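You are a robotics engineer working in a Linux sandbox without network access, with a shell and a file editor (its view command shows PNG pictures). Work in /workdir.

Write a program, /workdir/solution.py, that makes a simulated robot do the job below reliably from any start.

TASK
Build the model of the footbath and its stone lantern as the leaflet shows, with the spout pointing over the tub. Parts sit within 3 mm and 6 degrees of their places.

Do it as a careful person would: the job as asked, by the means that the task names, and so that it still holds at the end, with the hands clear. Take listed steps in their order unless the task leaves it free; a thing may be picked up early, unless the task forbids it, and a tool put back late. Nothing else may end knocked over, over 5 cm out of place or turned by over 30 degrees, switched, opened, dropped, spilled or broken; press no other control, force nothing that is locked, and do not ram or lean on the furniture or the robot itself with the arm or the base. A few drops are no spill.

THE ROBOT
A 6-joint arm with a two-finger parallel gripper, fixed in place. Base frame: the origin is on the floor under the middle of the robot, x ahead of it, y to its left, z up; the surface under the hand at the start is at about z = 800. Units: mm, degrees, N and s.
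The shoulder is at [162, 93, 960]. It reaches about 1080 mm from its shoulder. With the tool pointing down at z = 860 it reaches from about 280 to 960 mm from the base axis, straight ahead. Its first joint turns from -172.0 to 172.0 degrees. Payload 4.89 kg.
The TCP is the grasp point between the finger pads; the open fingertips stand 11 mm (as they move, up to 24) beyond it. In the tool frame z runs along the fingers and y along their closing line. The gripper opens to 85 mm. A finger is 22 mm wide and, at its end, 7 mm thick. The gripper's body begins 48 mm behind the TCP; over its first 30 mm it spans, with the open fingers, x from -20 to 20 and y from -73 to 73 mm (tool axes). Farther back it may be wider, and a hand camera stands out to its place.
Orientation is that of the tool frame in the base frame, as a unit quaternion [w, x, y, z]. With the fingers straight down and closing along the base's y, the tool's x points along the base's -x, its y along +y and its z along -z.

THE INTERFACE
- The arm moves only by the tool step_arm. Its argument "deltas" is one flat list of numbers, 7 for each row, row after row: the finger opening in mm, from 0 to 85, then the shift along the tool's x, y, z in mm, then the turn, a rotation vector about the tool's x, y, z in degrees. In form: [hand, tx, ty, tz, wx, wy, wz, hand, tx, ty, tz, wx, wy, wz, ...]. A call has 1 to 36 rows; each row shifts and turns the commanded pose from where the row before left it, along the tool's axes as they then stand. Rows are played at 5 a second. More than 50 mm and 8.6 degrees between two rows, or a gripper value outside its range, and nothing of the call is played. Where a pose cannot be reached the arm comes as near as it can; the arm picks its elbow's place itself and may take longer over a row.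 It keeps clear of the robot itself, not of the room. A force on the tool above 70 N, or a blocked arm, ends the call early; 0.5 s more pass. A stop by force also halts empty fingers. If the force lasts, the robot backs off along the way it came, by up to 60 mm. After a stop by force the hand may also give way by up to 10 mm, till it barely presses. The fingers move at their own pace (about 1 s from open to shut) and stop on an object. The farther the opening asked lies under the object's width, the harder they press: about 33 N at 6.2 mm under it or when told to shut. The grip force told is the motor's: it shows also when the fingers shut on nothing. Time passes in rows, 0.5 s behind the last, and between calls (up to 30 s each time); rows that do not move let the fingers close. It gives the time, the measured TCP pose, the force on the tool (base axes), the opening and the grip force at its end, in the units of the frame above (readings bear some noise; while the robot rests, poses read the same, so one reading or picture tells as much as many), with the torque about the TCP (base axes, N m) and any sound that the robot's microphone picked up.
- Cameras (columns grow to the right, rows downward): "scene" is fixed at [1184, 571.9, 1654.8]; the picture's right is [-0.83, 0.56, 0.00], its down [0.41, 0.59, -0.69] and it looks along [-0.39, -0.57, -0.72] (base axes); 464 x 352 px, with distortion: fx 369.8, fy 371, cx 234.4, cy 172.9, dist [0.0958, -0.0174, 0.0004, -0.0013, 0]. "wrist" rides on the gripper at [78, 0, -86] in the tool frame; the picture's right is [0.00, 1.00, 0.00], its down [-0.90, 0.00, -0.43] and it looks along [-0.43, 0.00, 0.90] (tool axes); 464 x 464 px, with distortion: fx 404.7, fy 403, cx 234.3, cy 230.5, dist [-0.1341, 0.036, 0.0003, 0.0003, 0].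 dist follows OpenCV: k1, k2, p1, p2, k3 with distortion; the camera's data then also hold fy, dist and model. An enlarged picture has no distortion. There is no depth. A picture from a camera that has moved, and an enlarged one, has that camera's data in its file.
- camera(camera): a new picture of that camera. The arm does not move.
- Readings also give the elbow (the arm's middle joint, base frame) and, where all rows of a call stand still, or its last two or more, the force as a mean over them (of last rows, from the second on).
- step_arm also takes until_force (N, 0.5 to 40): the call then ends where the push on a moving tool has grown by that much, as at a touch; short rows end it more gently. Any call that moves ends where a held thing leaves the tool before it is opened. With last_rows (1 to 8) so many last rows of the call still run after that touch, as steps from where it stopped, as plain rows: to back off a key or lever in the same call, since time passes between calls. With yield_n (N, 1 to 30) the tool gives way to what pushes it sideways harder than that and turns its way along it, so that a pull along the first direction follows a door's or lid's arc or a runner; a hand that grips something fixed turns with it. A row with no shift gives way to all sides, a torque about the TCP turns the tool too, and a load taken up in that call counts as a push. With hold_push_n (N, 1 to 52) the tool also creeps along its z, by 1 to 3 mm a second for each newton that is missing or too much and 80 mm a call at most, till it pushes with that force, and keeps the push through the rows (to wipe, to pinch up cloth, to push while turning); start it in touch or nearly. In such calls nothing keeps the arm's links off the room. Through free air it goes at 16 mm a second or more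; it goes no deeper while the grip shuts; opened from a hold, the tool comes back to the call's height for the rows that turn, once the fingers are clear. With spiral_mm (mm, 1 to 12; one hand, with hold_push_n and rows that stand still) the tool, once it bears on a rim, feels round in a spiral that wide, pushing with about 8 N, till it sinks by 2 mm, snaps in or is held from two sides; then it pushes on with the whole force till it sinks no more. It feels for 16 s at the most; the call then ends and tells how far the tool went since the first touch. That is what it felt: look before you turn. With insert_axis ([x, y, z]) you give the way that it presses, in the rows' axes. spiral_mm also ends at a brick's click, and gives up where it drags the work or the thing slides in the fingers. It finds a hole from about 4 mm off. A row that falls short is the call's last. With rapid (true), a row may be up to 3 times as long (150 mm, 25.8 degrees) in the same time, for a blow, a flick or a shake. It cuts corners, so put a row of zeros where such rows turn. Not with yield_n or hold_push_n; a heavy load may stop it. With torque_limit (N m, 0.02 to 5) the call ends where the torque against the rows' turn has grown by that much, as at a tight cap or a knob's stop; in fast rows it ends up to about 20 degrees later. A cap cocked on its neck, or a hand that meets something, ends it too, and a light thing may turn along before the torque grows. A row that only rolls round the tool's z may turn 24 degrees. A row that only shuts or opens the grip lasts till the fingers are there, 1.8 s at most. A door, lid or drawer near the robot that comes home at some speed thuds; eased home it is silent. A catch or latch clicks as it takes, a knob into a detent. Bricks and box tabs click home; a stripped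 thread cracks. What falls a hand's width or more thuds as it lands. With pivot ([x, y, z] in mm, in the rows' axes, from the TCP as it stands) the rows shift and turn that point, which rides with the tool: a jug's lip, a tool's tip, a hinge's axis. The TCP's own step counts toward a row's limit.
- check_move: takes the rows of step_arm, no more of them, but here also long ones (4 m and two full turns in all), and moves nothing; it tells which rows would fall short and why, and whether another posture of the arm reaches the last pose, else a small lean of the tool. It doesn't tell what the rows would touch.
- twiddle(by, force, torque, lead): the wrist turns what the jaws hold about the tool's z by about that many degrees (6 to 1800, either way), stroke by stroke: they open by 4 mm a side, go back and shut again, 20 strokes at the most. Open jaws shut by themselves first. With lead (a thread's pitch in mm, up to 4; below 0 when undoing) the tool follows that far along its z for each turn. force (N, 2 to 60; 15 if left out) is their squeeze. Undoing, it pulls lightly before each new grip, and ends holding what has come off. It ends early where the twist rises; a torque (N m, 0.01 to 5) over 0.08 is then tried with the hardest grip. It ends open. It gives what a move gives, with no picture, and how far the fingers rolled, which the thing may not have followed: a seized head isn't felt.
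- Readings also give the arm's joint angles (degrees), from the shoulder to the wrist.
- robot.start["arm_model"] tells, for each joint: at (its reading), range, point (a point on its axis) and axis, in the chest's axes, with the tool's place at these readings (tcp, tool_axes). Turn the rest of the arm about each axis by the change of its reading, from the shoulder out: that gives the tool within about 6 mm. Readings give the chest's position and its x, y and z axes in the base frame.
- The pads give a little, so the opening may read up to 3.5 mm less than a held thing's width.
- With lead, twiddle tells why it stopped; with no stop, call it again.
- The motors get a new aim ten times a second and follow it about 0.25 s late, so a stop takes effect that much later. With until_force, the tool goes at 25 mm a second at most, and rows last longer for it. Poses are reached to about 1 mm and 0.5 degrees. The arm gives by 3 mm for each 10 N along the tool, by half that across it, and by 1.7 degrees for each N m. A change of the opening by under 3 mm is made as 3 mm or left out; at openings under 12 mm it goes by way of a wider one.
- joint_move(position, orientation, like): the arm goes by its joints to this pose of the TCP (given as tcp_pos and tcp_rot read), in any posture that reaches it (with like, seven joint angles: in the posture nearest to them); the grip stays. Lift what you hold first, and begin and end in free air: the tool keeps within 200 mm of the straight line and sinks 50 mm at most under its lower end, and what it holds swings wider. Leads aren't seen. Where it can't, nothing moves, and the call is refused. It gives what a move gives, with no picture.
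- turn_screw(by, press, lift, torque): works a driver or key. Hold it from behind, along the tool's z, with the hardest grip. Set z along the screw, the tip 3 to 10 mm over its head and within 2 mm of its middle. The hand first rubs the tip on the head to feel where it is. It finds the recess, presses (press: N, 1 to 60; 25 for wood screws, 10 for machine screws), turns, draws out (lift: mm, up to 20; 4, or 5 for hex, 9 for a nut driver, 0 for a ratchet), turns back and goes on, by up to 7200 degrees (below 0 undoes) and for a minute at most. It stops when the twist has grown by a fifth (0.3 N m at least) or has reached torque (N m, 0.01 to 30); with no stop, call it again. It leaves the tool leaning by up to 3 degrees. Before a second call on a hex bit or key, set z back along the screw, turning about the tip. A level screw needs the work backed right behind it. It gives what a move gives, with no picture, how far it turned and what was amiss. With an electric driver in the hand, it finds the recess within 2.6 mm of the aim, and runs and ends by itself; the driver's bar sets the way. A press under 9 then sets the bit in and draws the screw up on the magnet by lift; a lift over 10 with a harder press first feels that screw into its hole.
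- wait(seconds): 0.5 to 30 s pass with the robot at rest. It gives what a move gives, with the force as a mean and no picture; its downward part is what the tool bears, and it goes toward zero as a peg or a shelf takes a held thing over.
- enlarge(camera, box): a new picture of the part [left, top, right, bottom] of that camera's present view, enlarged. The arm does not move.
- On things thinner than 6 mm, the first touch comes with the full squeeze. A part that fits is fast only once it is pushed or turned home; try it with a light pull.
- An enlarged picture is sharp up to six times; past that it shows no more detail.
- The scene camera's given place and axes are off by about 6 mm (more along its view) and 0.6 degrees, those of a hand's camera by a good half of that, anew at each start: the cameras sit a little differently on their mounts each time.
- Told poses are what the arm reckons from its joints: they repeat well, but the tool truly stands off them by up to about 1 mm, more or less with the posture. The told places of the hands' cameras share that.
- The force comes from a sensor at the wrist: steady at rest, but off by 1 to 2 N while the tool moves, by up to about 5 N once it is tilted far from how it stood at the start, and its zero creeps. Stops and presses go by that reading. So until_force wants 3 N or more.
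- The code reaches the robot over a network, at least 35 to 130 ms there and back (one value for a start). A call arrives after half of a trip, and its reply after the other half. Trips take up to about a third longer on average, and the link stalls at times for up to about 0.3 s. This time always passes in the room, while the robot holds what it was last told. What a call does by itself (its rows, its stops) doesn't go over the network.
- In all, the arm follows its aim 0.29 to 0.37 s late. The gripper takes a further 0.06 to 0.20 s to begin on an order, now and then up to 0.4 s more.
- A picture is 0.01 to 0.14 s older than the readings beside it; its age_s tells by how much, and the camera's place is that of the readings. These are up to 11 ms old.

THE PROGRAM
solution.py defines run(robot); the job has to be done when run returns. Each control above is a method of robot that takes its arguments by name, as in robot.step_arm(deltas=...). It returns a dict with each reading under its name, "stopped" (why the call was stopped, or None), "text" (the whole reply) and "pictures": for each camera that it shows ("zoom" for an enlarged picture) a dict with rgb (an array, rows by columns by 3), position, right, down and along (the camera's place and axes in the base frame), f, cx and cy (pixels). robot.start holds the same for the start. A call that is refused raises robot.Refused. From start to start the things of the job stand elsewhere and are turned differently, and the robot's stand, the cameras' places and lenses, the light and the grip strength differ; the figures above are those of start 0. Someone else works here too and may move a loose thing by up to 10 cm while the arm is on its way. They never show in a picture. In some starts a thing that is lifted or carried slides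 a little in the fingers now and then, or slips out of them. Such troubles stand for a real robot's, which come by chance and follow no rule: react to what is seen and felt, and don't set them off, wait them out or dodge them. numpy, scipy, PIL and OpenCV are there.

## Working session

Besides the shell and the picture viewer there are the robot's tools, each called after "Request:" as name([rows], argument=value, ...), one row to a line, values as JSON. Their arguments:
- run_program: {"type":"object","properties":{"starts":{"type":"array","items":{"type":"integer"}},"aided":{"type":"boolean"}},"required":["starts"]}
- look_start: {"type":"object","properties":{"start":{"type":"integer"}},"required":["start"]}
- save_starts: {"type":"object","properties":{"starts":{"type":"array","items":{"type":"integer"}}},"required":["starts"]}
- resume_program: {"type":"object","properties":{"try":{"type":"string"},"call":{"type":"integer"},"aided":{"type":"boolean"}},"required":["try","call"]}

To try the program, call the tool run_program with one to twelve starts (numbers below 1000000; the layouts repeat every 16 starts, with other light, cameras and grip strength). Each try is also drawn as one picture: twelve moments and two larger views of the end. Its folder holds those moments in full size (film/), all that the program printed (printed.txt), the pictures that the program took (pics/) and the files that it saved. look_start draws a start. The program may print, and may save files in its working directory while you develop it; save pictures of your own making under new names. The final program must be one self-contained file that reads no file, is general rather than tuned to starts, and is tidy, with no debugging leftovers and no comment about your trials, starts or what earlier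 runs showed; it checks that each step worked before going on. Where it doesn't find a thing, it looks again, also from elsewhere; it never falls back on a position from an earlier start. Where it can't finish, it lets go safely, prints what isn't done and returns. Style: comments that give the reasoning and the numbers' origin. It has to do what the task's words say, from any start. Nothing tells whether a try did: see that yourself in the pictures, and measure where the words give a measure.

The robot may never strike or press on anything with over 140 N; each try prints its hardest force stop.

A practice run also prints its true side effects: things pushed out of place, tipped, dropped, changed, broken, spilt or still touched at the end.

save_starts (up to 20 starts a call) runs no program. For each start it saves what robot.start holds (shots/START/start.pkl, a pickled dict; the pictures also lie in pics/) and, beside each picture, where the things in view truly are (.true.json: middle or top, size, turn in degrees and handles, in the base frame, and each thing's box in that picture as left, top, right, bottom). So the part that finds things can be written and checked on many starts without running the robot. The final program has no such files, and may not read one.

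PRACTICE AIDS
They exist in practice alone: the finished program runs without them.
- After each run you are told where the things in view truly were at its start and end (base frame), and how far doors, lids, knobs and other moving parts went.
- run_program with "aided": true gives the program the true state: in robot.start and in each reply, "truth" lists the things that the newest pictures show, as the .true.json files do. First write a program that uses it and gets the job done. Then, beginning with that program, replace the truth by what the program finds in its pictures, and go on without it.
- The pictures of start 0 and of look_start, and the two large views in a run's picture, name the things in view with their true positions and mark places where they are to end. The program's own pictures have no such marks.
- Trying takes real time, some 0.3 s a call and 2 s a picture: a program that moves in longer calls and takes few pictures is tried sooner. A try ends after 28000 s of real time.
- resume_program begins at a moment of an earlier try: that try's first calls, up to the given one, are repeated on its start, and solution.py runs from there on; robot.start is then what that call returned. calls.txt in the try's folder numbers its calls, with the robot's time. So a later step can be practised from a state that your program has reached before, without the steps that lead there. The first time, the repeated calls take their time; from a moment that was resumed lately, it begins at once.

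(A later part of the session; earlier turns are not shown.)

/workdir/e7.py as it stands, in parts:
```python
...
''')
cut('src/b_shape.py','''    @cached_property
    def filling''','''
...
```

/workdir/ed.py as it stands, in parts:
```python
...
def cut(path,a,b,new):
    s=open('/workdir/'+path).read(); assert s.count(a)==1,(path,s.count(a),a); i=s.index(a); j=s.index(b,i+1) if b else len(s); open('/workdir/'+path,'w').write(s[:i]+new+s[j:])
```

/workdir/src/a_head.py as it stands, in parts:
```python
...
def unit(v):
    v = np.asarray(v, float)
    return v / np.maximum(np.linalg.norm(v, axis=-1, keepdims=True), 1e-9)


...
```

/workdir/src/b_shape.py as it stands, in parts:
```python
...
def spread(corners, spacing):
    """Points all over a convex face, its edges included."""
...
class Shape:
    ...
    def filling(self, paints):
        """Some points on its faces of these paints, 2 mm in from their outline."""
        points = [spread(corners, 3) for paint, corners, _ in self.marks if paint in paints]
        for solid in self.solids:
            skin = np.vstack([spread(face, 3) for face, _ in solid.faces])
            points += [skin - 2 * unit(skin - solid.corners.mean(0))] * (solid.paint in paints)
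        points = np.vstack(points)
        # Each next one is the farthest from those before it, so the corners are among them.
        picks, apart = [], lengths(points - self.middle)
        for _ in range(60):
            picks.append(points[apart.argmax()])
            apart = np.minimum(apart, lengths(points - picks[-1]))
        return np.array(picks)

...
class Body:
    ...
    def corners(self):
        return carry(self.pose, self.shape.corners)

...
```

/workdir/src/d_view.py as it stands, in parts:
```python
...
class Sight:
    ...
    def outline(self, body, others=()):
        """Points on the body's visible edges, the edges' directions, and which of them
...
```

```bash
cd /workdir && cat src/h_hand.py dev/log.py dev/drop.py
```

```text
# --------------------------------------------------------- handling things

class Handler(Shop):
    """Picks things up, sets them down, and moves aside what is in the way."""

    def __init__(self, robot):
        super().__init__(robot)
        self.grip = None

    def plan(self, body, poses, others=None):
        """A grip that takes the body and sets it at one of these poses, with a
        clear way between: (grip, pose) or None."""
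        others = without(others or self.bodies, body)
        room = Room(others)

        def penalty(grip, goal):
            postures = [posture(pose @ grip.pose) for pose in (body.pose, goal.body.pose)]
            rolls = [self.arm.roll] + [found[0] if found else 0 for found in postures]
            # The camera should see the part and its joint, and the less the hand rolls the better.
            blind = 0
            for end in (body, goal.body):
                camera = shift(z=20) @ end.pose @ grip.pose @ self.eyes.mount
                blind += Sight(camera, camera, 1, (0, 0), (0, 0), []).hidden(end.middle[None] + 15 * Z, others)[0]
            return 3 * blind + 0.002 * np.abs(np.diff(rolls)).sum()

        found = choose_grip(Site(body, room), [Site(Body(body.shape, pose), room) for pose in poses], penalty)
        if not found:
            return None
        grip, pose = found[0], found[1].body.pose
        ends = [shift(z=APPROACH) @ end @ grip.pose for end in (body.pose, pose)]
        return room.route(*ends, grip.width, carry(inverse(grip.pose), body.shape.rough)) and (grip, pose)

    def look_again(self, body, reach):
        """Measures a loose part anew from where the hand is. Returns False if it is seen to be gone."""
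        others = without(self.bodies, body)
        if self.eyes.sight(self.arm.tool, self.arm.opening).outline(body, others)[2].sum() < 12:
            return True
        score, seen = track(body, self.eyes.close(body.corners, 12), others, reach, 1.3 * reach)
        if score > SURE:
            body.pose = seen.pose
        return score > SURE

    def review(self):
        """Looks at every loose part again, and finds those that are no longer where they were."""
        for body in sorted(self.loose(), key=lambda body: heading(body.middle)):
            in_view = self.eyes.sight(self.arm.tool, self.arm.opening).shows(body.corners, [self.leaflet], 40).all()
            if (in_view or self.face(body.middle, 350)) and not self.look_again(body, 7):
                self.forget(body)
        for shape in self.missing():
            self.seek(shape)

    def take(self, body, poses):
        """Picks the body up so that it can be set at one of the poses, and returns that pose."""
        arm = self.arm
        for attempt in range(4):
            found = self.plan(body, poses)
            if not found:
                raise Trouble("no grip on it is clear")
            self.grip, goal = found
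            tool = body.pose @ self.grip.pose
            off = inverse(arm.tool) @ tool @ shift(z=-APPROACH)
            arm.asked = self.grip.opening
            if attempt and norm(off[:3, 3]) < 20 and norm(rotvec(off)) < 12:
                break
            self.go(tool @ shift(z=-APPROACH))
            if not self.look_again(body, 7):
                self.forget(body)
                raise Trouble("it is no longer where it was")
        self.reach_round(tool)
        if not self.look_again(body, 2):
            self.withdraw()
            self.forget(body)
            raise Trouble("it was moved as the hand came")
        self.squeeze()
        # The pads centre and square the part; along them it stays where it was.
        off = inverse(arm.tool) @ body.pose @ self.grip.pose
        self.held = Body(body.shape, shift(off[0, 3], 0, off[2, 3]) @ turn(y=rotvec(off)[1]) @ inverse(self.grip.pose))
        self.forget(body)
        self.follow(between(arm.tool, shift(z=APPROACH) @ arm.tool, 10))
        return goal

    def reach_round(self, tool):
        """Brings the open fingers round a thing, along their length."""
        self.go(tool @ shift(z=-APPROACH))
        if self.arm.line(tool, stride=10, until_force=5) and norm((self.arm.tool - tool)[:3, 3]) > 2.5:
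            self.arm.line(tool @ shift(z=-APPROACH))
            raise Bumped("the fingers met something on their way down")

    def squeeze(self):
        self.arm.fingers(self.grip.width - SQUEEZE)
        if not -3.5 < self.arm.opening - self.grip.width < 2:
            self.withdraw()
            raise Bumped("the fingers did not close on its sides")

    def withdraw(self):
        if self.arm.asked < self.grip.opening:
            self.arm.fingers(self.grip.opening)
        self.arm.line(self.arm.tool @ shift(z=-APPROACH), stride=15, still=3)

    def let_go(self):
        body = Body(self.held.shape, self.arm.tool @ self.held.pose)
        self.held = None
        self.bodies.append(body)
        self.withdraw()
        return body

    def lower(self, tool, force):
        """Goes down to the tool pose till the held part bears with that force, for which
        the arm gives by 0.3 mm a newton. Returns how far above the pose it got."""
        self.arm.line(shift(z=-3 - 0.3 * force) @ tool, 1.5, 1, until_force=force)
        self.check_hold()
        return self.arm.tool[2, 3] - tool[2, 3]

    def look_in_hand(self, view=None):
        """Measures how the part sits between the pads, and returns it as a body in the room."""
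        view = view or self.eyes.close(carry(self.arm.tool, self.held.corners), 12)
        part = Body(self.held.shape, view.tool @ self.held.pose)
        part = track_in_hand(part, view, self.bodies, view.tool @ shift(*self.grip.contact))[1]
        self.held.pose = inverse(view.tool) @ part.pose
        return part

    def set_down(self, pose):
        self.go(shift(z=APPROACH) @ pose @ inverse(self.held.pose))
        self.look_in_hand()
        tool = pose @ inverse(self.held.pose)
        self.follow(between(self.arm.tool, shift(z=10) @ tool, 12))
        self.lower(shift(z=-5) @ tool, 3)
        body = self.let_go()
        body.pose = pose
        if not self.look_again(body, 7):
            self.forget(body)

    def free_places(self, shape, rest, near, others):
        """Up to six places on the table, the handiest first, where the shape can rest 30 mm from
        the others and well within reach. Each is a list of poses, turned this way and that."""
        spots = carry(self.table.pose, np.stack(np.meshgrid(span(700, 20), span(400, 20), 0), -1).reshape(-1, 3))
        spots = spots[self.table.overhangs(spots, -40) & (np.abs(lengths((spots - SHOULDER)[:, :2]) - 640) < 180)]
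        taken = cKDTree(Room(others).rough[:, :2])
        spots = spots[taken.query(spots[:, :2])[0] > 40] * (1, 1, 0)
        in_lane = (spots - self.leaflet_home[:3, 3]) @ self.base.pose[:3, 1] > -shape.radius - 20     # the leaflet's
        rest, chosen = shift(*-carry(rest, shape.middle)[:2]) @ rest, []
        for spot in spots[np.argsort(lengths((spots - near)[:, :2]) + 300 * in_lane)]:
            if len(chosen) < 6 and all(norm(spot - other) > 110 for other in chosen):
                poses = [shift(*spot) @ turn(z=yaw) @ rest for yaw in range(0, 360, 30)]
                poses = [pose for pose in poses if taken.query(carry(pose, shape.rough)[:, :2])[0].min() > 30]
                if poses:
                    chosen.append(spot)
                    yield poses

    def put_away(self):
        """Sets the held part on the table, the way up in which it hangs, if there is room."""
        shape, room = self.held.shape, Room(self.bodies)
        rest = shape.nearest_rest(self.arm.tool @ self.held.pose)
        for poses in self.free_places(shape, rest, self.arm.tool[:3, 3], self.bodies):
            tools = [pose @ inverse(self.held.pose) for pose in poses]
            for tool in sorted(tools, key=lambda tool: norm(rotvec(inverse(self.arm.tool) @ tool))):
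                if room.free(shift(z=12) @ tool, self.grip.opening, None, 4, LINK_MARGIN) and self.route(shift(z=APPROACH) @ tool):
                    return self.set_down(tool @ self.held.pose)
        raise Trouble("there is no room to set it down")

    def stopovers(self, body, goals):
        """Lists of poses on the table where the body would be a step nearer to a goal:
        more upright, or so that it can be set or stood up from there."""
        shape, tilt, others = body.shape, body.shape.tilt(body.pose), without(self.bodies, body)
        lying = sorted((rest for rest in shape.rests[1:] if shape.tilt(rest) < tilt + 45),
                       key=lambda rest: (shape.tilt(rest) > tilt - 30, carry(rest, shape.balance)[2]))
        for rest in shape.rests[:1] + lying:
            for poses in itertools.islice(self.free_places(shape, rest, (body.middle + self.base.middle) / 2, others), 3):
                if shape.tilt(rest) > tilt - 30:
                    stands = [shift(*carry(poses[0], shape.middle)[:2]) @ turn(z=yaw) @ shape.rests[0]
                              for yaw in range(0, 360, 60) if tilt > 30]
                    poses = [pose for pose in poses if self.plan(Body(shape, pose), goals + stands, others)]
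                if poses:
                    yield poses

    def move_aside(self, body, keep_off=()):
        """Sets a loose part on a free place. Returns whether there was a way to."""
        rest = body.shape.nearest_rest(body.pose)
        for poses in self.free_places(body.shape, rest, body.middle, self.bodies + list(keep_off)):
            if self.plan(body, poses):
                self.set_down(self.take(body, poses))
                return True
        return False

    def clear_round(self, body, works):
        """If it is loose neighbours that keep works(body, bodies) from holding,
        moves one of them aside. Returns whether it did."""
        neighbours = sorted(without(self.loose(), body), key=lambda other: norm(other.middle - body.middle))
        staying, in_the_way = without(self.bodies, *neighbours), []
        if not works(body, staying):
            return False
        for other in reversed(neighbours):
            (staying if works(body, staying + [other]) else in_the_way).append(other)
        return any(map(self.move_aside, in_the_way))

    def leaflet_stages(self, pose):
        return [Body(LEAFLET, self.leaflet.pose + (pose - self.leaflet.pose) * t) for t in np.linspace(0, 1, 7)]

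    def leaflet_grip(self, stages):
        """A grip on the board's edge that is clear at all these stages of a slide, or None."""
        rooms = [Room(without(self.bodies, self.leaflet) + [stage]) for stage in stages]

        def room_to_spare(grip):
            tools = [[stage.pose @ grip.pose @ shift(z=-back) for back in (0, APPROACH)] for stage in stages]
            return min(40, *(room.link_gap(tool) for room, two in zip(rooms, tools) for tool in two))

        best = max(LEAFLET_GRIPS, key=lambda grip: room_to_spare(grip) - grip.cost)
        return best if room_to_spare(best) >= LINK_MARGIN else None

    def leaflet_blockers(self, pose):
        """The things that the leaflet would come within 10 mm of on its way to the pose."""
        def in_the_way(body):
            points = carry(body.pose, body.shape.skin)
            # What stands close by the leaflet already may be passed as closely.
            margin = 2 if self.leaflet.overhangs(points, 10).any() else 10
            return any(stage.overhangs(points, margin).any() for stage in self.leaflet_stages(pose)[3::3])

        return list(filter(in_the_way, without(self.bodies, self.leaflet)))

    def slide_leaflet(self, pose):
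        """Slides the leaflet over the table toward the pose, as far as one grip
        takes it, after moving aside the parts in its way."""
        arm, stages = self.arm, self.leaflet_stages(pose)
        for body in self.leaflet_blockers(pose):
            if body in self.loose() and not self.move_aside(body, stages):
                raise Lost(f"the {body.shape.name} is in the leaflet's way")
        while not (grip := self.leaflet_grip(stages)):
            stages.pop()
            if len(stages) < 2:
                raise Lost("no grip on the leaflet is clear")
        self.grip, arm.asked, pose = grip, grip.opening, stages[-1].pose
        self.reach_round(self.leaflet.pose @ grip.pose)
        self.squeeze()
        stopped = arm.line(pose @ grip.pose, stride=10, until_force=20)
        self.leaflet.pose = frame_at((*(arm.tool @ inverse(grip.pose))[:2, 3], pose[2, 3]), pose)
        self.withdraw()
        self.find_leaflet(self.leaflet.pose)
        if stopped:
            raise Bumped(f"the leaflet did not slide freely ({stopped})")

    def make_way(self, body, works, movable):
        """If it is the leaflet that keeps works(body, bodies) from holding, slides it along the base,
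        no farther than needed, and only where at most `movable` parts lie. Returns whether it did."""
        others = without(self.bodies, self.leaflet)
        if works(body, self.bodies) or not works(body, others):
            return False
        # Set square to the base, its foot passes the base at an even distance.
        foot = carry(self.leaflet_home, (0, 98, 0))
        options = []
        for pose in (frame_at(foot, self.base.pose) @ shift(along, -98) for along in span(450, 30)):
            blockers = self.leaflet_blockers(pose)
            if set(blockers) <= set(movable) and self.table.overhangs(carry(pose, [(-70, 0, 0), (70, 0, 0)])).all():
                options.append((norm((pose - self.leaflet.pose)[:3, 3]) + 400 * len(blockers), pose))
        for _, pose in sorted(options, key=lambda option: option[0]):
            # It ends up to 15 mm off its aim along the slide, and 5 across.
            spread_out = [Body(LEAFLET, pose @ shift(*corner)) for corner in rect(0, 30, 10)]
            if works(body, others + spread_out) and self.leaflet_grip(spread_out):
                self.slide_leaflet(pose)
                return True
        return False

    def plan_push(self, works, body, others):
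        """How the shut fingers can push the body straight over the table to where
        works(body, others) holds: the tool's first and last pose, or None."""
        others = without(others, body)
        room, crowded = Room(others), Room(others + [body])
        skin, balance = carry(body.pose, body.shape.skin), carry(body.pose, body.shape.balance)
        ways = [carry(turn(z=heading(SHOULDER - balance) + side), X) for side in sorted(span(165, 30)[1:], key=abs)]
        sunk = max(1.0, body.depth_in(others))
        for distance in range(30, 200, 30):
            ways = [way for way in ways if self.table.overhangs((balance + distance * way)[None])[0] and all(
                Body(body.shape, shift(*(distance - short) * way) @ body.pose).depth_in(others) <= sunk for short in (0, 10, 20))]
            for way in ways:
                # It has to do if the part ends 20 mm short.
                if not works(Body(body.shape, shift(*(distance - 20) * way) @ body.pose), others):
                    continue
                lane = skin[np.abs((skin - balance) @ np.cross(Z, way)) < 11]
                for lean, z, side, spin in itertools.product((0, 20, 35, 50), (max(lane[:, 2].max() - 12, TABLE + 3), TABLE + 3),
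                                                             (0, -45, 45, -90, 90), (0, 180, 90, -90)):
                    rear = ((lane[lane[:, 2] >= z] - balance) @ way).min(initial=0)
                    tool = turn(z=heading(-way) + side) @ turn(y=-lean) @ turn(z=spin) @ DOWN @ shift(z=-fingertip(0))
                    tool = shift(*(balance + (rear - 25) * way)[:2]) @ tool
                    tool = shift(z=z - TABLE - hand_height(tool, 0)) @ tool
                    end = shift(*(distance + 15) * way) @ tool
                    if (all(crowded.free(shift(z=up) @ tool, 0, None, 2.5, LINK_MARGIN) for up in (0, 15, 30, APPROACH))
                            and all(room.free(pose, 0, None, 2.5, LINK_MARGIN) for pose in between(tool, end, 10))):
                        return tool, end
        return None

    def shove(self, body, works):
        """Pushes a part that no grip gets at to a better place. Returns whether there was a way to."""
        found = self.plan_push(works, body, self.bodies)
        if not found:
            return False
        arm, (first, last) = self.arm, found
        arm.asked = 0
        self.go(shift(z=APPROACH) @ first)
        stopped = arm.line(first, 10, until_force=5) or arm.line(last, 10, until_force=15)
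        arm.line(shift(*8 * unit((first - last)[:3, 3]) + APPROACH * Z) @ arm.tool, 15)
        self.forget(body)
        self.last_seen[body.shape] = arm.tool[:3, 3]
        if stopped:
            raise Bumped(f"the {body.shape.name} did not slide freely ({stopped})")
        return True

    def work_free(self, body, goals):
        """For a part that cannot be set straight away, does the simplest thing that helps."""
        aims = [goals]
        for poses in self.stopovers(body, goals):
            if self.plan(body, poses):
                self.set_down(self.take(body, poses))
                return
            aims.append(poses)

        def works(part, bodies):
            return self.plan(part, [part.pose], bodies) and any(self.plan(part, poses, bodies) for poses in aims)

        if not (self.make_way(body, works, [])
                or self.shove(body, works)
                or self.make_way(body, works, self.loose())
                or self.clear_round(body, works)
                or self.make_way(body, partial(self.plan_push, works), self.loose())
                or self.clear_round(body, partial(self.plan_push, works))):
            raise Lost(f"the hand cannot get at the {body.shape.name}")
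import pickle,time,traceback,json,os,copy
np.set_printoptions(precision=2,suppress=True,linewidth=200)
_LOG=open('log.txt','w'); _T0=time.time(); _S={'n':0,'calls':0,'t':0,'shop':None,'ev':[]}
os.makedirs('v',exist_ok=True)
SH={s.name:s for s in KIT+[BASE,RACK,LEAFLET]}
def log(*a):
    print(f"[{time.time()-_T0:4.0f} c{_S['calls']} t{_S['t']:.0f}]",*a,file=_LOG,flush=True)
def p6(p): return np.r_[p[:3,3],rotvec(p)]
def pb(b): return f"{b.shape.name} {b.middle.round(1)} yaw {heading(b.pose[:3,0]):.1f} tilt {angle(b.pose[:3,2],Z):.0f}" if b else None
Builder.done=property(lambda s:20-len(s.open_steps()))
class Rec:
    def __init__(s,r): s.r=r; s.start=r.start; s.Refused=r.Refused; s.last=r.start
    def __getattr__(s,n):
        f=getattr(s.r,n)
        def g(**k):
            out=f(**k); _S['calls']+=1; _S['t']=out.get('time_s',_S['t']); s.last=out
            if out.get('truth'): _S['truth']=out['truth']
            if n not in('camera','enlarge'):
                opt={a:b for a,b in k.items() if a not in('deltas','insert_axis')}
                if 'out of reach' in out['text']: log('SHORT',[l for l in out['text'].split('\n') if 'out of reach' in l or 'joint angles' in l or 'tcp_' in l])
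                if opt or out['stopped'] or out.get('sound'): log('   ',n,len(k.get('deltas',[]))//7,opt,'->',(out['stopped'] or '-').split(';')[0][:110].replace('the force on the tool changed by as much as was asked','touch'),'tcp',np.array(out['tcp_pos']),'F',np.array(out.get('mean force',out['ft_force'])),'op',out['opening'],out.get('sound',''),[l for l in out['text'].split('\n') if l.split(':')[0] not in out and l.strip()] or '')
            return out
        return g
def wrap(owner,name,after,before=None):
    f=getattr(owner,name) if owner else globals()[name]
    def g(*a,**k):
        if before: before(*a,**k)
        t=time.time(); r=f(*a,**k)
        if after: after(r,time.time()-t,*a,**k)
        return r
    setattr(owner,name,g) if owner else globals().__setitem__(name,g)
def state(sh):
    e=sh.eyes
    return dict(told=e.told_mount,mount=e.mount,tint=e.tint,opening=sh.arm.opening,asked=sh.arm.asked,tool=sh.arm.tool,roll=sh.arm.roll,bodies=[(b.shape.name,b.pose,b.seat) for b in sh.bodies],held=sh.held and (sh.held.shape.name,sh.held.pose),
      grip=getattr(sh,'grip',None) and vars(sh.grip),calls=_S['calls'],n=_S['n'],done=sh.done,home=sh.leaflet_home,table=sh.table and (sh.table.shape.solids[0].rings,sh.table.pose),last_seen={k.name:v for k,v in sh.last_seen.items()},centre=sh.centre,lens={k:(v if k!='rgb' else v.shape) for k,v in e.lens.items()})
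def _v(r,dt,eyes,picture):
    _S['n']+=1; r.n=_S['n']; sh=_S['shop']
    _S['tr']=_S.get('truth'); p=dict(picture); p['rgb']=cv2.imencode('.png',picture['rgb'])[1]
    pickle.dump(dict(state(sh),p=p,vtool=r.tool,truth=_S.pop('truth',None)),open(f'v/{r.n}.pkl','wb'))
wrap(Eyes,'_view',_v)
wrap(Shop,'__init__',lambda r,dt,s,robot:_S.__setitem__('shop',s))
wrap(None,'search',lambda r,dt,shape,spot,reach,view,others:log(f'  search v{view.n}',shape.name,spot[:2].round(),round(reach),f'-> {r[0]:.2f}',pb(r[1]) if r[0]>.3 else '',f'{dt:.1f}s'))
wrap(Shop,'face',lambda r,dt,s,point,distance,*a,**k:log('face',point.round(),distance,r,f'roll {s.arm.roll} {dt:.1f}s next v{_S["n"]+1} missing {len(s.missing())}'))
wrap(Shop,'calibrate',lambda r,dt,s:log('calib',p6(inverse(s.eyes.told_mount)@s.eyes.mount),pb(s.base)))
wrap(Shop,'find_leaflet',lambda r,dt,s,g:log('leaflet',p6(inverse(s.base.pose)@s.leaflet.pose)[[0,1,5]],'vs guess',p6(inverse(g)@s.leaflet.pose)[[0,1,5]],f'v{_S["n"]}',true_of(s.leaflet)))
def dump(shop): pickle.dump(state(shop),open(f'v/c{_S["calls"]}.pkl','wb'))
def set_state(shop,d):
    e=shop.eyes; e.told_mount,e.mount,e.tint=d['told'],d['mount'],d['tint']; shop.arm.asked=d['asked']; shop.bodies=[]
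    for n,p,seat in d['bodies']:
        b=Body(SH[n],p); b.seat=seat; shop.bodies.append(b)
        if n in('base','rack','leaflet'): setattr(shop,n,b)
    shop.centre,shop.last_seen,shop.leaflet_home,_=d['centre'],({SH[k]:v for k,v in d['last_seen'].items()} if type(d['last_seen']) is dict else {}),d['home'],d['done']
    if d['table']: shop.table=Body(Shape('table',[Solid('wood',d['table'][0])]),d['table'][1])
    if d['held']: shop.held=Body(SH[d['held'][0]],d['held'][1])
    if d['grip']: shop.grip=copy.copy(LEAFLET_GRIPS[0]); vars(shop.grip).update(d['grip'])
def restore(robot,run,name):
    d=pickle.load(open(f'/workdir/runs/{run}/v/{name}.pkl','rb')); lens=dict(d['lens'],rgb=np.zeros(d['lens']['rgb'],np.uint8)); _S['calls']=d['calls']; _S['n']=d['n']
    st=dict(robot.wait(seconds=0.5)); st['pictures']={'wrist':lens,'scene':lens}; robot.start=st
    shop=Builder(robot); set_state(shop,d)
    return shop
def _ref(r,dt,bodies,views,others,frame,sigma,*a,**k):
    view=views[0]
    if _S['shop'].held and bodies[0].shape is BASE: log(f'  refine v{view.n}',bodies[0].shape.name,p6(inverse(frame)@r@frame),'sup %.2f'%support(Body(bodies[0].shape,r@bodies[0].pose),view,others+bodies[1:]),f'{dt:.1f}s')
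wrap(None,'refine',_ref)
wrap(Handler,'plan',lambda r,dt,s,body,poses,*a:(not a and r and pb(body)!=_S.get('lp') and not _S.__setitem__('lp',pb(body))) and log('plan',pb(body),r and (f'w {r[0].width} at {r[0].pose[:3,3]} lean {[round(angle((p@r[0].pose)[:3,2],-Z)) for p in (body.pose,r[1])]} cost {r[0].cost:.2f} rolls {[round(posture(p@r[0].pose)[0]) for p in (body.pose,r[1])]}'),f'{dt:.1f}s'))
def _tr(r,dt,body,view,others,reach,yaw):
    if view.n==_S['n'] and body in _S['shop'].bodies: log(f'  track v{view.n} {r[0]:.2f}',pb(r[1]),'moved',r[1].middle-body.middle,true_of(r[1]))
wrap(None,'track',_tr)
wrap(Handler,'take',lambda r,dt,s,body,poses:(log('took; opening',s.arm.opening,'held vs grip',p6(s.held.pose@s.grip.pose)),dump(s)))
wrap(Handler,'lower',lambda r,dt,s,tool,force:log(f'  lower {force}: proud {r:.1f} off',(s.arm.tool-tool)[:2,3]))
_TN={'tub':'model tub','bench':'model bench','post':'model post','spout':'bamboo spout','gable':'white gable','roof':'model roof','light box':'stone light box','base':'model base'}
def true_of(b):
    c=[t for t in _S.get('tr') or [] if t['name']==_TN.get(b.shape.name,b.shape.name)]
    if not c: return ''
    t=min(c,key=lambda t:norm(t['centre']-b.middle)); return f"TRUE off {(t['centre']-b.middle).round(1)} tilt {t['tilt']} (mine {angle(b.pose[:3,2],Z):.0f})"
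wrap(None,'track_in_hand',lambda r,dt,part,view,others,frame:log(f'  inhand v{view.n}',p6(inverse(view.tool)@r[1].pose@_S['shop'].grip.pose),'sup %.2f'%support(r[1],view,others),true_of(r[1]),f'{dt:.1f}s'))
_sup=support
def support(*a): _S['sup']=_sup(*a); return _S['sup']
wrap(Builder,'sits',lambda r,dt,s,b,v:log(f'SITS v{_S["n"]}',b.shape.name,r,'%.2f'%_S['sup'],true_of(b)))
wrap(None,'locate',lambda r,dt,shape,paints,spot,views,others:log('LOCATE',shape.name,spot.round(),[v.n for v in views],'%.2f'%r[0],pb(r[1]),r[1] and true_of(r[1]),f'{dt:.1f}s'))
wrap(Handler,'shove',lambda r,dt,s,b,g:event('shove',r,pb(b)))
def event(*a): log('EVENT',*a); _S['ev'].append(f"{_S['shop'].done}:c{_S['calls']} "+' '.join(map(str,a))[:60])
wrap(Builder,'try_step',None,lambda s,shape,*a:(log('STEP',s.done,shape.name),dump(s)))
wrap(Builder,'recover',None,lambda s,t:(event(repr(t)),dump(s)))
wrap(Handler,'slide_leaflet',None,lambda s,pose:event('slide',(inverse(s.leaflet_home)@pose)[0,3].round()))
wrap(Handler,'set_down',None,lambda s,pose:event('park',pb(Body(s.held.shape,pose))))
wrap(Handler,'leaflet_grip',lambda r,dt,s,*a:log('leaflet grip',r and (r.pose[:3,3],r.pose[:3,2]),f'{dt:.1f}s'))
_run=run
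def guarded(f):
    try: f()
    except Exception: print(traceback.format_exc()[-600:]); log(traceback.format_exc())
    print(' | '.join(e for e in _S['ev'] if "'dev'" not in e)[:500]); log('END',_S['shop'].done)
def run(robot): guarded(lambda:_run(Rec(robot)))
_ins=Builder.insert; _dropped=set(); _rng=np.random.default_rng()
def _insert(s,seat,depth):
    if s.done not in _dropped and _rng.uniform()<0.75:
        _dropped.add(s.done); r=s.route(shift(z=APPROACH)@s.base.pose@seat@inverse(s.held.pose))
        if r:
            s.arm.play(r[:_rng.integers(1,len(r)+1)],still=0); log('DEVDROP',s.held.shape.name,carry(inverse(s.base.pose),s.arm.tool[:3,3])); s.arm.fingers(s.grip.opening+6); raise Dropped('dev')
    _dropped.add(s.done); return _ins(s,seat,depth)
Builder.insert=_insert
```

```bash
cd /workdir && cat t19.py t23.py ev.sh stats.py dev/util.py
```

```text
# kinematic dry run of the whole job: no pictures, perfect arm
import sys; ARG=sys.argv[1:]; sys.argv=sys.argv[:1]
exec(open('t7.py').read())
def dry(shop,out):
    arm=shop.arm
    def play(poses,still=2,**k):
        if poses: arm.tool=list(poses)[-1]; arm.roll=(posture(arm.tool) or [0])[0]
        arm.opening=arm.asked if not(shop.grip and arm.asked<shop.grip.width and arm.asked==max(0,shop.grip.width-SQUEEZE)) else shop.grip.width
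    arm.play=play; shop.look_again=lambda *a:True; shop.sits=lambda *a:True; shop.track_model=lambda *a:0; shop.eyes.wide=shop.eyes.close=lambda *a:0; shop.look_in_hand=lambda *a:None
    def lower(tool,f): arm.tool=shift(z=5)@tool
    shop.lower=lower
    def insert(seat,depth):
        t=shop.base.pose@seat@inverse(shop.held.pose); shop.go(shift(z=50)@t); arm.tool=t; lean=angle(t[:3,2],-Z)
        if lean>25: out.append(f'{shop.held.shape.name} lean {lean:.0f}')
    shop.insert=insert
    def fl(g): n=sum(shop.face(carry(g,(x,-100,0)),470) for x in(-170,170)); n<2 and out.append(f'views{n}')
    shop.find_leaflet=fl
    def shove(b,g):
        f=shop.plan_push(b,g,shop.bodies)
        if not f: return False
        shop.go(shift(z=50)@f[0]); d=(f[1]-f[0])[:3,3]; out.append(f'shove {pb(b)} {d.round()} lean {angle(f[0][:3,2],-Z):.0f}'); b.pose=shift(*d-15*unit(d))@b.pose; arm.tool=shift(z=50)@f[1]; return True
    shop.shove=shove
    for name,f in dict(slide_leaflet=lambda p:f'{shop.done}:slide {(inverse(shop.leaflet_home)@p)[0,3]:.0f}',set_down=lambda p:f'{shop.done}:park {pb(Body(shop.held.shape,p))}',recover=lambda t:f'{shop.done}:{t!r}').items():
        def g(a,name=name,f=f): out.append(f(a)); return getattr(Builder,name)(shop,a)
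        setattr(shop,name,g)
def full(s):
    shop=offline(s); shop.leaflet_home=shop.leaflet.pose
    corners = carry(inverse(shop.base.pose), np.vstack([body.corners for body in shop.bodies]))
    shop.table = Body(Shape("table", [block("wood", *((z, *np.ptp(corners, axis=0)[:2]) for z in (-1, 0)))]), shop.base.pose @ shift(*middle_of(corners)[:2]))
    return shop
for s in ARG:
    shop=full(int(s)); out=[]; dry(shop,out); shop.survey=lambda:None; T=time.time()
    try: shop.build(); shop.tidy_up()
    except Trouble as e: out.append(f'FAIL {shop.done} {e!r}')
    print(s,'%.0fs'%(time.time()-T),' | '.join(out)[:600],flush=True)
# replay LOCATE calls: t23.py [-p] run...
exec(open('dev/util.py').read()); import re
ims=[]; A=[a for a in sys.argv[1:] if a!="-w"]; P=lambda s:s.paints if "-w" in sys.argv else s.paints-{"wood"}
for run in A:
    only=run.split(':')[1:]; run=run.split(':')[0]; seen=set()
    for l in open(f'{rundir(run)}/log.txt'):
        m=re.search(r'LOCATE ([a-z ]+) \[(.*?)\] \[(.*?)\] (\S+)',l)
        if not m: continue
        shape=SHAPES[m[1]]; spot=np.array(m[2].split(),float); ns=eval('['+m[3]+']')
        if only and str(ns[0]) not in only: continue
        key=(m[1],*(spot[:2]/10).round())
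        if key in seen: continue
        seen.add(key); V=[load(run,n) for n in ns]; t=time.time(); sc,b=locate(shape,P(shape),spot,V,V[-1].bodies)
        c=[x for v in V for x in v.truth or [] if NAMES.get(x['name']) is shape]; x=c and min(c,key=lambda x:norm(x['centre']-b.middle))
        print(run,ns[0],m[4],'-> %.2f'%sc,pb(b),x and ((x['centre']-b.middle).round(1),x['tilt']),'%.1fs'%(time.time()-t))
        if only:
            for v in V: ims.append(overlay(v,[b],v.bodies,k=1,text=str(v.n)))
            for v in V: ims.append(np.uint8(np.dstack([127+127*Clues(shape,P(shape),v,v.bodies).votes]*3)))
if ims: mont(ims,'view/a.png',4,.6)
#!/bin/sh
# ev.sh run [from] [count]
grep "LOCATE\|DEVDROP\|EVENT\|SITS.*False\|SHORT\|Error" /workdir/runs/$1/log.txt | grep -v "'dev'" | sed 's/^\[ *[0-9]* //; s/ t[0-9]*\]//; s/, [0-9]*, [0-9]*, [0-9]*\]/]/; s/  */ /g; s/TRUE off/T/' | cut -c1-${4:-170} | tail -n +${2:-1} | head -${3:-30}
import re,glob,sys,collections
S=collections.defaultdict(list); P=collections.defaultdict(list)
for r in sys.argv[1:]:
  for f in sorted(glob.glob(f'/workdir/runs/{r}*/log.txt')):
    cur=[]
    for l in open(f):
        if 'took' in l: cur=[]
        if 'lower' in l: cur.append(re.findall(r'proud (\S+)',l)[0])
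        if 'spiral' in l: cur.append('s')
        m=re.search(r'SITS v\d+ (.*) (True|False) (\S+)',l)
        if m:
            S[m[1]].append(float(m[3]))
            if cur: P[m[1]].append(' '.join(cur)); cur=[]
for k in S:
    one=[float(p) for p in P[k] if ' ' not in p]; two=[p for p in P[k] if p.count(' ') in (1,2)]
    print(k,'sup',sorted(S[k])[:5],f'| direct {len(one)}',one and (min(one),max(one)),f'felt {len(two)}',two and max(float(p.split()[-1]) for p in two),'|',' / '.join(p for p in P[k] if p.count(' ')>2))
import glob,pickle,json,time,sys
for _f in sorted(glob.glob('/workdir/src/*.py')): exec(compile(open(_f).read(),_f,'exec'))
sys.path.insert(0,'/workdir')
from mont import mont
NAMES={'model tub':TUB,'model bench':BENCH,'model post':POST,'bamboo spout':SPOUT,'short beam':SHORT_BEAM,'long beam':LONG_BEAM,'white gable':GABLE,'model roof':ROOF,'steam vent':VENT,'stone pillar':PILLAR,'stone light box':LIGHT_BOX,'stone hat':HAT}
SHAPES={s.name:s for s in KIT+[BASE,RACK,LEAFLET]}
def truebody(t):
    s=NAMES[t['name']]; return Body(s,shift(*t['centre'][:2],t['foot_top_z'][0])@turn(z=t['yaw'])@shift(-s.middle[0],0,0))
def truth(s): return [truebody(t) for t in json.load(open(f'/workdir/shots/{s%16}/pics/000_scene.true.json'))['things']]
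def overlay(view,bodies,others=(),k=2,text=None):
    o=cv2.resize(np.clip(view.rgb*(125/np.median(view.rgb)).clip(1,1.8),0,255).astype(np.uint8),None,fx=k,fy=k,interpolation=cv2.INTER_CUBIC)
    for b in bodies:
        p,a,sure=view.outline(b,[x for x in list(bodies)+list(others) if x is not b])
        for q,s in zip(view.project(p),sure): cv2.circle(o,tuple(np.round(q*k+(k-1)/2).astype(int)),k,(0,255,0) if s else (255,0,255),-1)
    if text: cv2.putText(o,text,(4,16*k),0,0.55*k,(255,255,0),k)
    return o
np.set_printoptions(precision=2,suppress=True,linewidth=200)
def mk(t):
    b=Body(SHAPES[t[0]],t[1]); b.seat=t[2] if len(t)>2 else None; return b
def rundir(r): return sorted(glob.glob(f'/workdir/runs/{r}*'))[-1] if not glob.glob(f'/workdir/runs/{r}') else f'/workdir/runs/{r}'
def load(r,n):
    d=pickle.load(open(f'{rundir(r)}/v/{n}.pkl','rb'))
    if type(d) is tuple:
        p,mount,corr,op,tint,bodies,held,tr=d; d=dict(p=p,vtool=camera_pose(p)@inverse(mount),mount=mount@corr,opening=op,tint=tint,bodies=bodies,held=held,truth=tr)
    p=d['p']; p['rgb']=cv2.imdecode(p['rgb'],1); v=View(p,d['vtool'],d['mount'],d['opening'],d['tint']); v.n=n; v.truth=d['truth']; v.opening=d['opening']; v.d=d
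    v.bodies=[mk(t) for t in d['bodies']]; v.held=d['held'] and Body(SHAPES[d['held'][0]],v.tool@d['held'][1]); return v
_L=open('/workdir/dev/log.py').read(); import copy; SH=SHAPES; exec(_L[_L.index('def set_state'):_L.index('def restore')]); exec(_L[_L.index('def pb('):_L.index('class Rec')])
def shop_at(r,n):
    d=pickle.load(open(f'{rundir(r)}/v/{n}.pkl','rb'))
    class R: start=pickle.load(open('/workdir/shots/0/start.pkl','rb'))
    shop=Builder(R); set_state(shop,d); shop.arm.tool,shop.arm.roll,shop.arm.opening=d['tool'],d['roll'],d['opening']; return shop
def p6(p): return np.r_[p[:3,3],rotvec(p)]
def paintmap(v): 
    m=(np.dstack([v.paint(['brown','red']),v.paint(['white','green','yellow']),v.paint(['slate','stone','water'])])*255).astype(np.uint8)
    c=v.cover(v.bodies,True); m[c]=m[c]//3+60; return m
```

```bash
cd /workdir && export OMP_NUM_THREADS=1 OPENBLAS_NUM_THREADS=1 && grep -h "LOCATE tub" runs/028_start1[24]/log.txt runs/029_start1[23]/log.txt | cut -c1-190 | head -20; python3 t23.py 028_start14:39
```

```text
[  88 c80 t133] LOCATE tub [ 715. -121.  818.] [40, 41, 42, 43] 0.89 tub [ 715.  -119.7  826.5] yaw -100.2 tilt 0 TRUE off [ 0.  -0.3 -0.5] tilt 0 (mine 0) 1.8s
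[  85 c78 t125] LOCATE tub [623. -64. 818.] [39, 40, 41, 42] 0.45 tub [625.3 -63.3 835.5] yaw -90.1 tilt 138 TRUE off [ -0.3   1.3 -15.5] tilt 0 (mine 138) 1.8s
[ 214 c198 t373] LOCATE tub [625. -41. 835.] [97, 98, 99, 100] 0.16 tub [622.3 -61.8 826.3] yaw 86.2 tilt 83 TRUE off [ 2.7 -0.2 -6.3] tilt 0 (mine 83) 1.9s
[  98 c80 t132] LOCATE tub [ 896. -211.  802.] [40, 41, 42, 43] 0.31 tub [ 885.8 -226.5  822.7] yaw 90.6 tilt 89 TRUE off [-161.8   94.5    3.3] tilt 0 (mine 89) 2.5s
[ 110 c88 t147] LOCATE tub [ 596. -314.  802.] [44, 45, 46, 47] 0.30 tub [ 521.1 -392.9  837.1] yaw 155.2 tilt 90 TRUE off [202.9 260.9 -11.1] tilt 0 (mine 90) 2.4s
[ 120 c96 t161] LOCATE tub [ 619. -229.  802.] [48, 49, 50, 51] 0.45 tub [ 707.8 -143.2  816.1] yaw 174.3 tilt 177 TRUE off [16.2 11.2  9.9] tilt 0 (mine 177) 2.3s
[ 131 c104 t175] LOCATE tub [ 514. -377.  802.] [52, 53, 54, 55] 0.26 tub [ 504.7 -388.1  838.3] yaw 131.4 tilt 87 TRUE off [219.3 256.1 -12.3] tilt 0 (mine 87) 2.2s
[ 141 c112 t188] LOCATE tub [ 761. -350.  818.] [56, 57, 58, 59] 0.60 tub [ 754.  -347.2  819.8] yaw 86.7 tilt 175 TRUE off [-30.  215.2   6.2] tilt 0 (mine 175) 2.1s
[ 152 c120 t203] LOCATE tub [ 837. -296.  802.] [60, 61, 62, 63] 0.53 tub [ 810.1 -329.3  811.6] yaw -0.8 tilt 178 TRUE off [-86.1 197.3  14.4] tilt 0 (mine 178) 2.1s
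[ 162 c128 t216] LOCATE tub [ 767. -434.  818.] [64, 65, 66, 67] 0.48 tub [ 758.7 -348.2  818.6] yaw 72.8 tilt 177 TRUE off [-34.7 216.2   7.4] tilt 0 (mine 177) 2.2s
[ 173 c136 t232] LOCATE tub [593. -51. 802.] [68, 69, 70, 71] 0.53 tub [ 716.5 -127.6  828.7] yaw 90.6 tilt 166 TRUE off [ 7.5 -4.4 -2.7] tilt 0 (mine 166) 2.1s
[ 186 c144 t252] LOCATE tub [ 870. -140.  802.] [72, 73, 74, 75] 0.32 tub [ 759.1 -125.2  863.2] yaw -84.5 tilt 127 TRUE off [-35.1  -6.8 -37.2] tilt 0 (mine 127) 2.2s
[ 198 c152 t267] LOCATE tub [ 591. -113.  802.] [76, 77, 78, 79] 0.66 tub [ 720.4 -126.6  826.5] yaw -103.1 tilt 0 TRUE off [ 3.6 -5.4 -0.5] tilt 0 (mine 0) 2.4s
[  80 c71 t108] LOCATE tub [878. 105. 802.] [36, 37, 38, 39] 0.84 tub [878.1  89.5 808.8] yaw 92.0 tilt 0 TRUE off [-0.1 -0.5 -0.8] tilt 0 (mine 0) 2.3s
028_start14 39 0.45 -> 0.16 tub [632.9 -65.  821.3] yaw 89.9 tilt 70 (array([-7.9,  3. , -1.3]), 0) 3.6s
```

View /workdir/view/a.png

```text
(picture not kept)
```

```bash
cd /workdir && export OMP_NUM_THREADS=1 OPENBLAS_NUM_THREADS=1 && cat > e8.py <<'EOF'
from ed import *
cut('src/b_shape.py','        """Some points on its faces of these paints','        # Each next one is','''        """Some points on its faces of these paints, a little way in from their outline."""
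        points = [spread(0.85 * corners + 0.15 * corners.mean(0), 3) for paint, corners, _ in self.marks if paint in paints]
        for solid in self.solids:
            skin = np.vstack([spread(face, 3) for face, _ in solid.faces])
            points += [skin - 2 * unit(skin - solid.corners.mean(0))] * (solid.paint in paints)
        points = np.vstack(points)
''')
EOF
cat ed.py; python3 e8.py; sed -n '/def filling/,/return np.array(picks)/p' src/b_shape.py; python3 t23.py 028_start14 028_start12 029_start13:36 | grep tub | cut -c1-150
```

```text
def sub(path,old,new):
    s=open('/workdir/'+path).read(); assert s.count(old)==1,(path,s.count(old),old[:80]); open('/workdir/'+path,'w').write(s.replace(old,new))
def cut(path,a,b,new):
    s=open('/workdir/'+path).read(); assert s.count(a)==1,(path,s.count(a),a); i=s.index(a); j=s.index(b,i+1) if b else len(s); open('/workdir/'+path,'w').write(s[:i]+new+s[j:])
    def filling(self, paints):
        """Some points on its faces of these paints, a little way in from their outline."""
        points = [spread(0.85 * corners + 0.15 * corners.mean(0), 3) for paint, corners, _ in self.marks if paint in paints]
        for solid in self.solids:
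            skin = np.vstack([spread(face, 3) for face, _ in solid.faces])
            points += [skin - 2 * unit(skin - solid.corners.mean(0))] * (solid.paint in paints)
        points = np.vstack(points)
        # Each next one is the farthest from those before it, so the corners are among them.
        picks, apart = [], lengths(points - self.middle)
        for _ in range(60):
            picks.append(points[apart.argmax()])
            apart = np.minimum(apart, lengths(points - picks[-1]))
        return np.array(picks)
028_start14 39 0.45 -> 0.92 tub [624.8 -63.2 821. ] yaw 89.9 tilt 0 (array([ 0.2,  1.2, -1. ]), 0) 3.0s
028_start14 97 0.16 -> 0.90 tub [624.9 -63.1 821.1] yaw -90.1 tilt 0 (array([ 0.1,  1.1, -1.1]), 0) 3.3s
028_start12 40 0.89 -> 0.89 tub [ 715.  -119.7  826.5] yaw -100.2 tilt 0 (array([ 0. , -0.3, -0.5]), 0) 3.5s
029_start13 36 0.84 -> 0.84 tub [878.1  89.5 808.8] yaw 92.0 tilt 0 (array([-0.1, -0.5, -0.8]), 0) 3.1s
```

```bash
cd /workdir && export OMP_NUM_THREADS=1 OPENBLAS_NUM_THREADS=1 && sed -i 's/f=shop.plan_push(b,g,shop.bodies)/f=shop.plan_push(g,b,shop.bodies)/' t19.py && (timeout 560 python3 t19.py 0 1 2 3 4 5 6 7 > o1.txt 2>&1 & timeout 560 python3 t19.py 8 9 10 11 12 13 14 15 > o2.txt 2>&1; wait); cut -c1-420 o1.txt o2.txt
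```

```text
0 83s 1:slide 333 | 1:park roof [ 590.8 -481.7  826.2] yaw 180.0 tilt 0 | shove long beam [923.  218.  805.5] yaw 99.0 tilt 0 [-73. -18.   0.] lean 20 | 20:slide 0
1 37s 
2 65s 1:slide -271 | 20:slide 0
3 213s 13:slide -179 | 16:slide 301 | 16:slide 301 | steam vent lean 30 | 17:slide 421 | stone pillar lean 30 | 20:slide 0 | 20:slide 0
4 79s 1:slide 154 | 1:park roof [ 460.9 -402.9  826.2] yaw 180.0 tilt 0 | spout lean 45 | long beam lean 30 | 20:slide 0
5 43s 
8 102s 16:slide 392 | 20:slide 0
9 184s 3:slide -350 | 3:park stone hat [ 625.1 -471.   813.5] yaw 30.0 tilt 0 | 16:park steam vent [ 665.8 -311.2  819. ] yaw 30.0 tilt 0 | 17:slide 68 | 20:slide 0
10 108s 17:slide 239 | stone pillar lean 38 | 20:slide 0
11 114s 17:slide 242 | stone pillar lean 30 | 20:slide 0
12 37s 
```

```bash
cd /workdir && export OMP_NUM_THREADS=1 OPENBLAS_NUM_THREADS=1 && (timeout 560 python3 t19.py 6 7 > o1.txt 2>&1 & timeout 560 python3 t19.py 13 14 15 > o2.txt 2>&1; wait); cut -c1-420 o1.txt o2.txt
```

```text
6 107s 13:park gable [ 779.4 -273.3  825.5] yaw 180.0 tilt 0 | 14:slide -149 | 19:slide -29 | stone hat lean 37 | 20:slide 0
7 117s 3:slide 279 | 3:park roof [ 463.  -451.1  826.2] yaw 0.0 tilt 0 | 20:slide 0
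13 44s long beam lean 38
14 42s 
15 57s shove roof [ 291.  -998.   826.2] yaw -2.0 tilt 0 [-30. 132.   0.] lean 50
```

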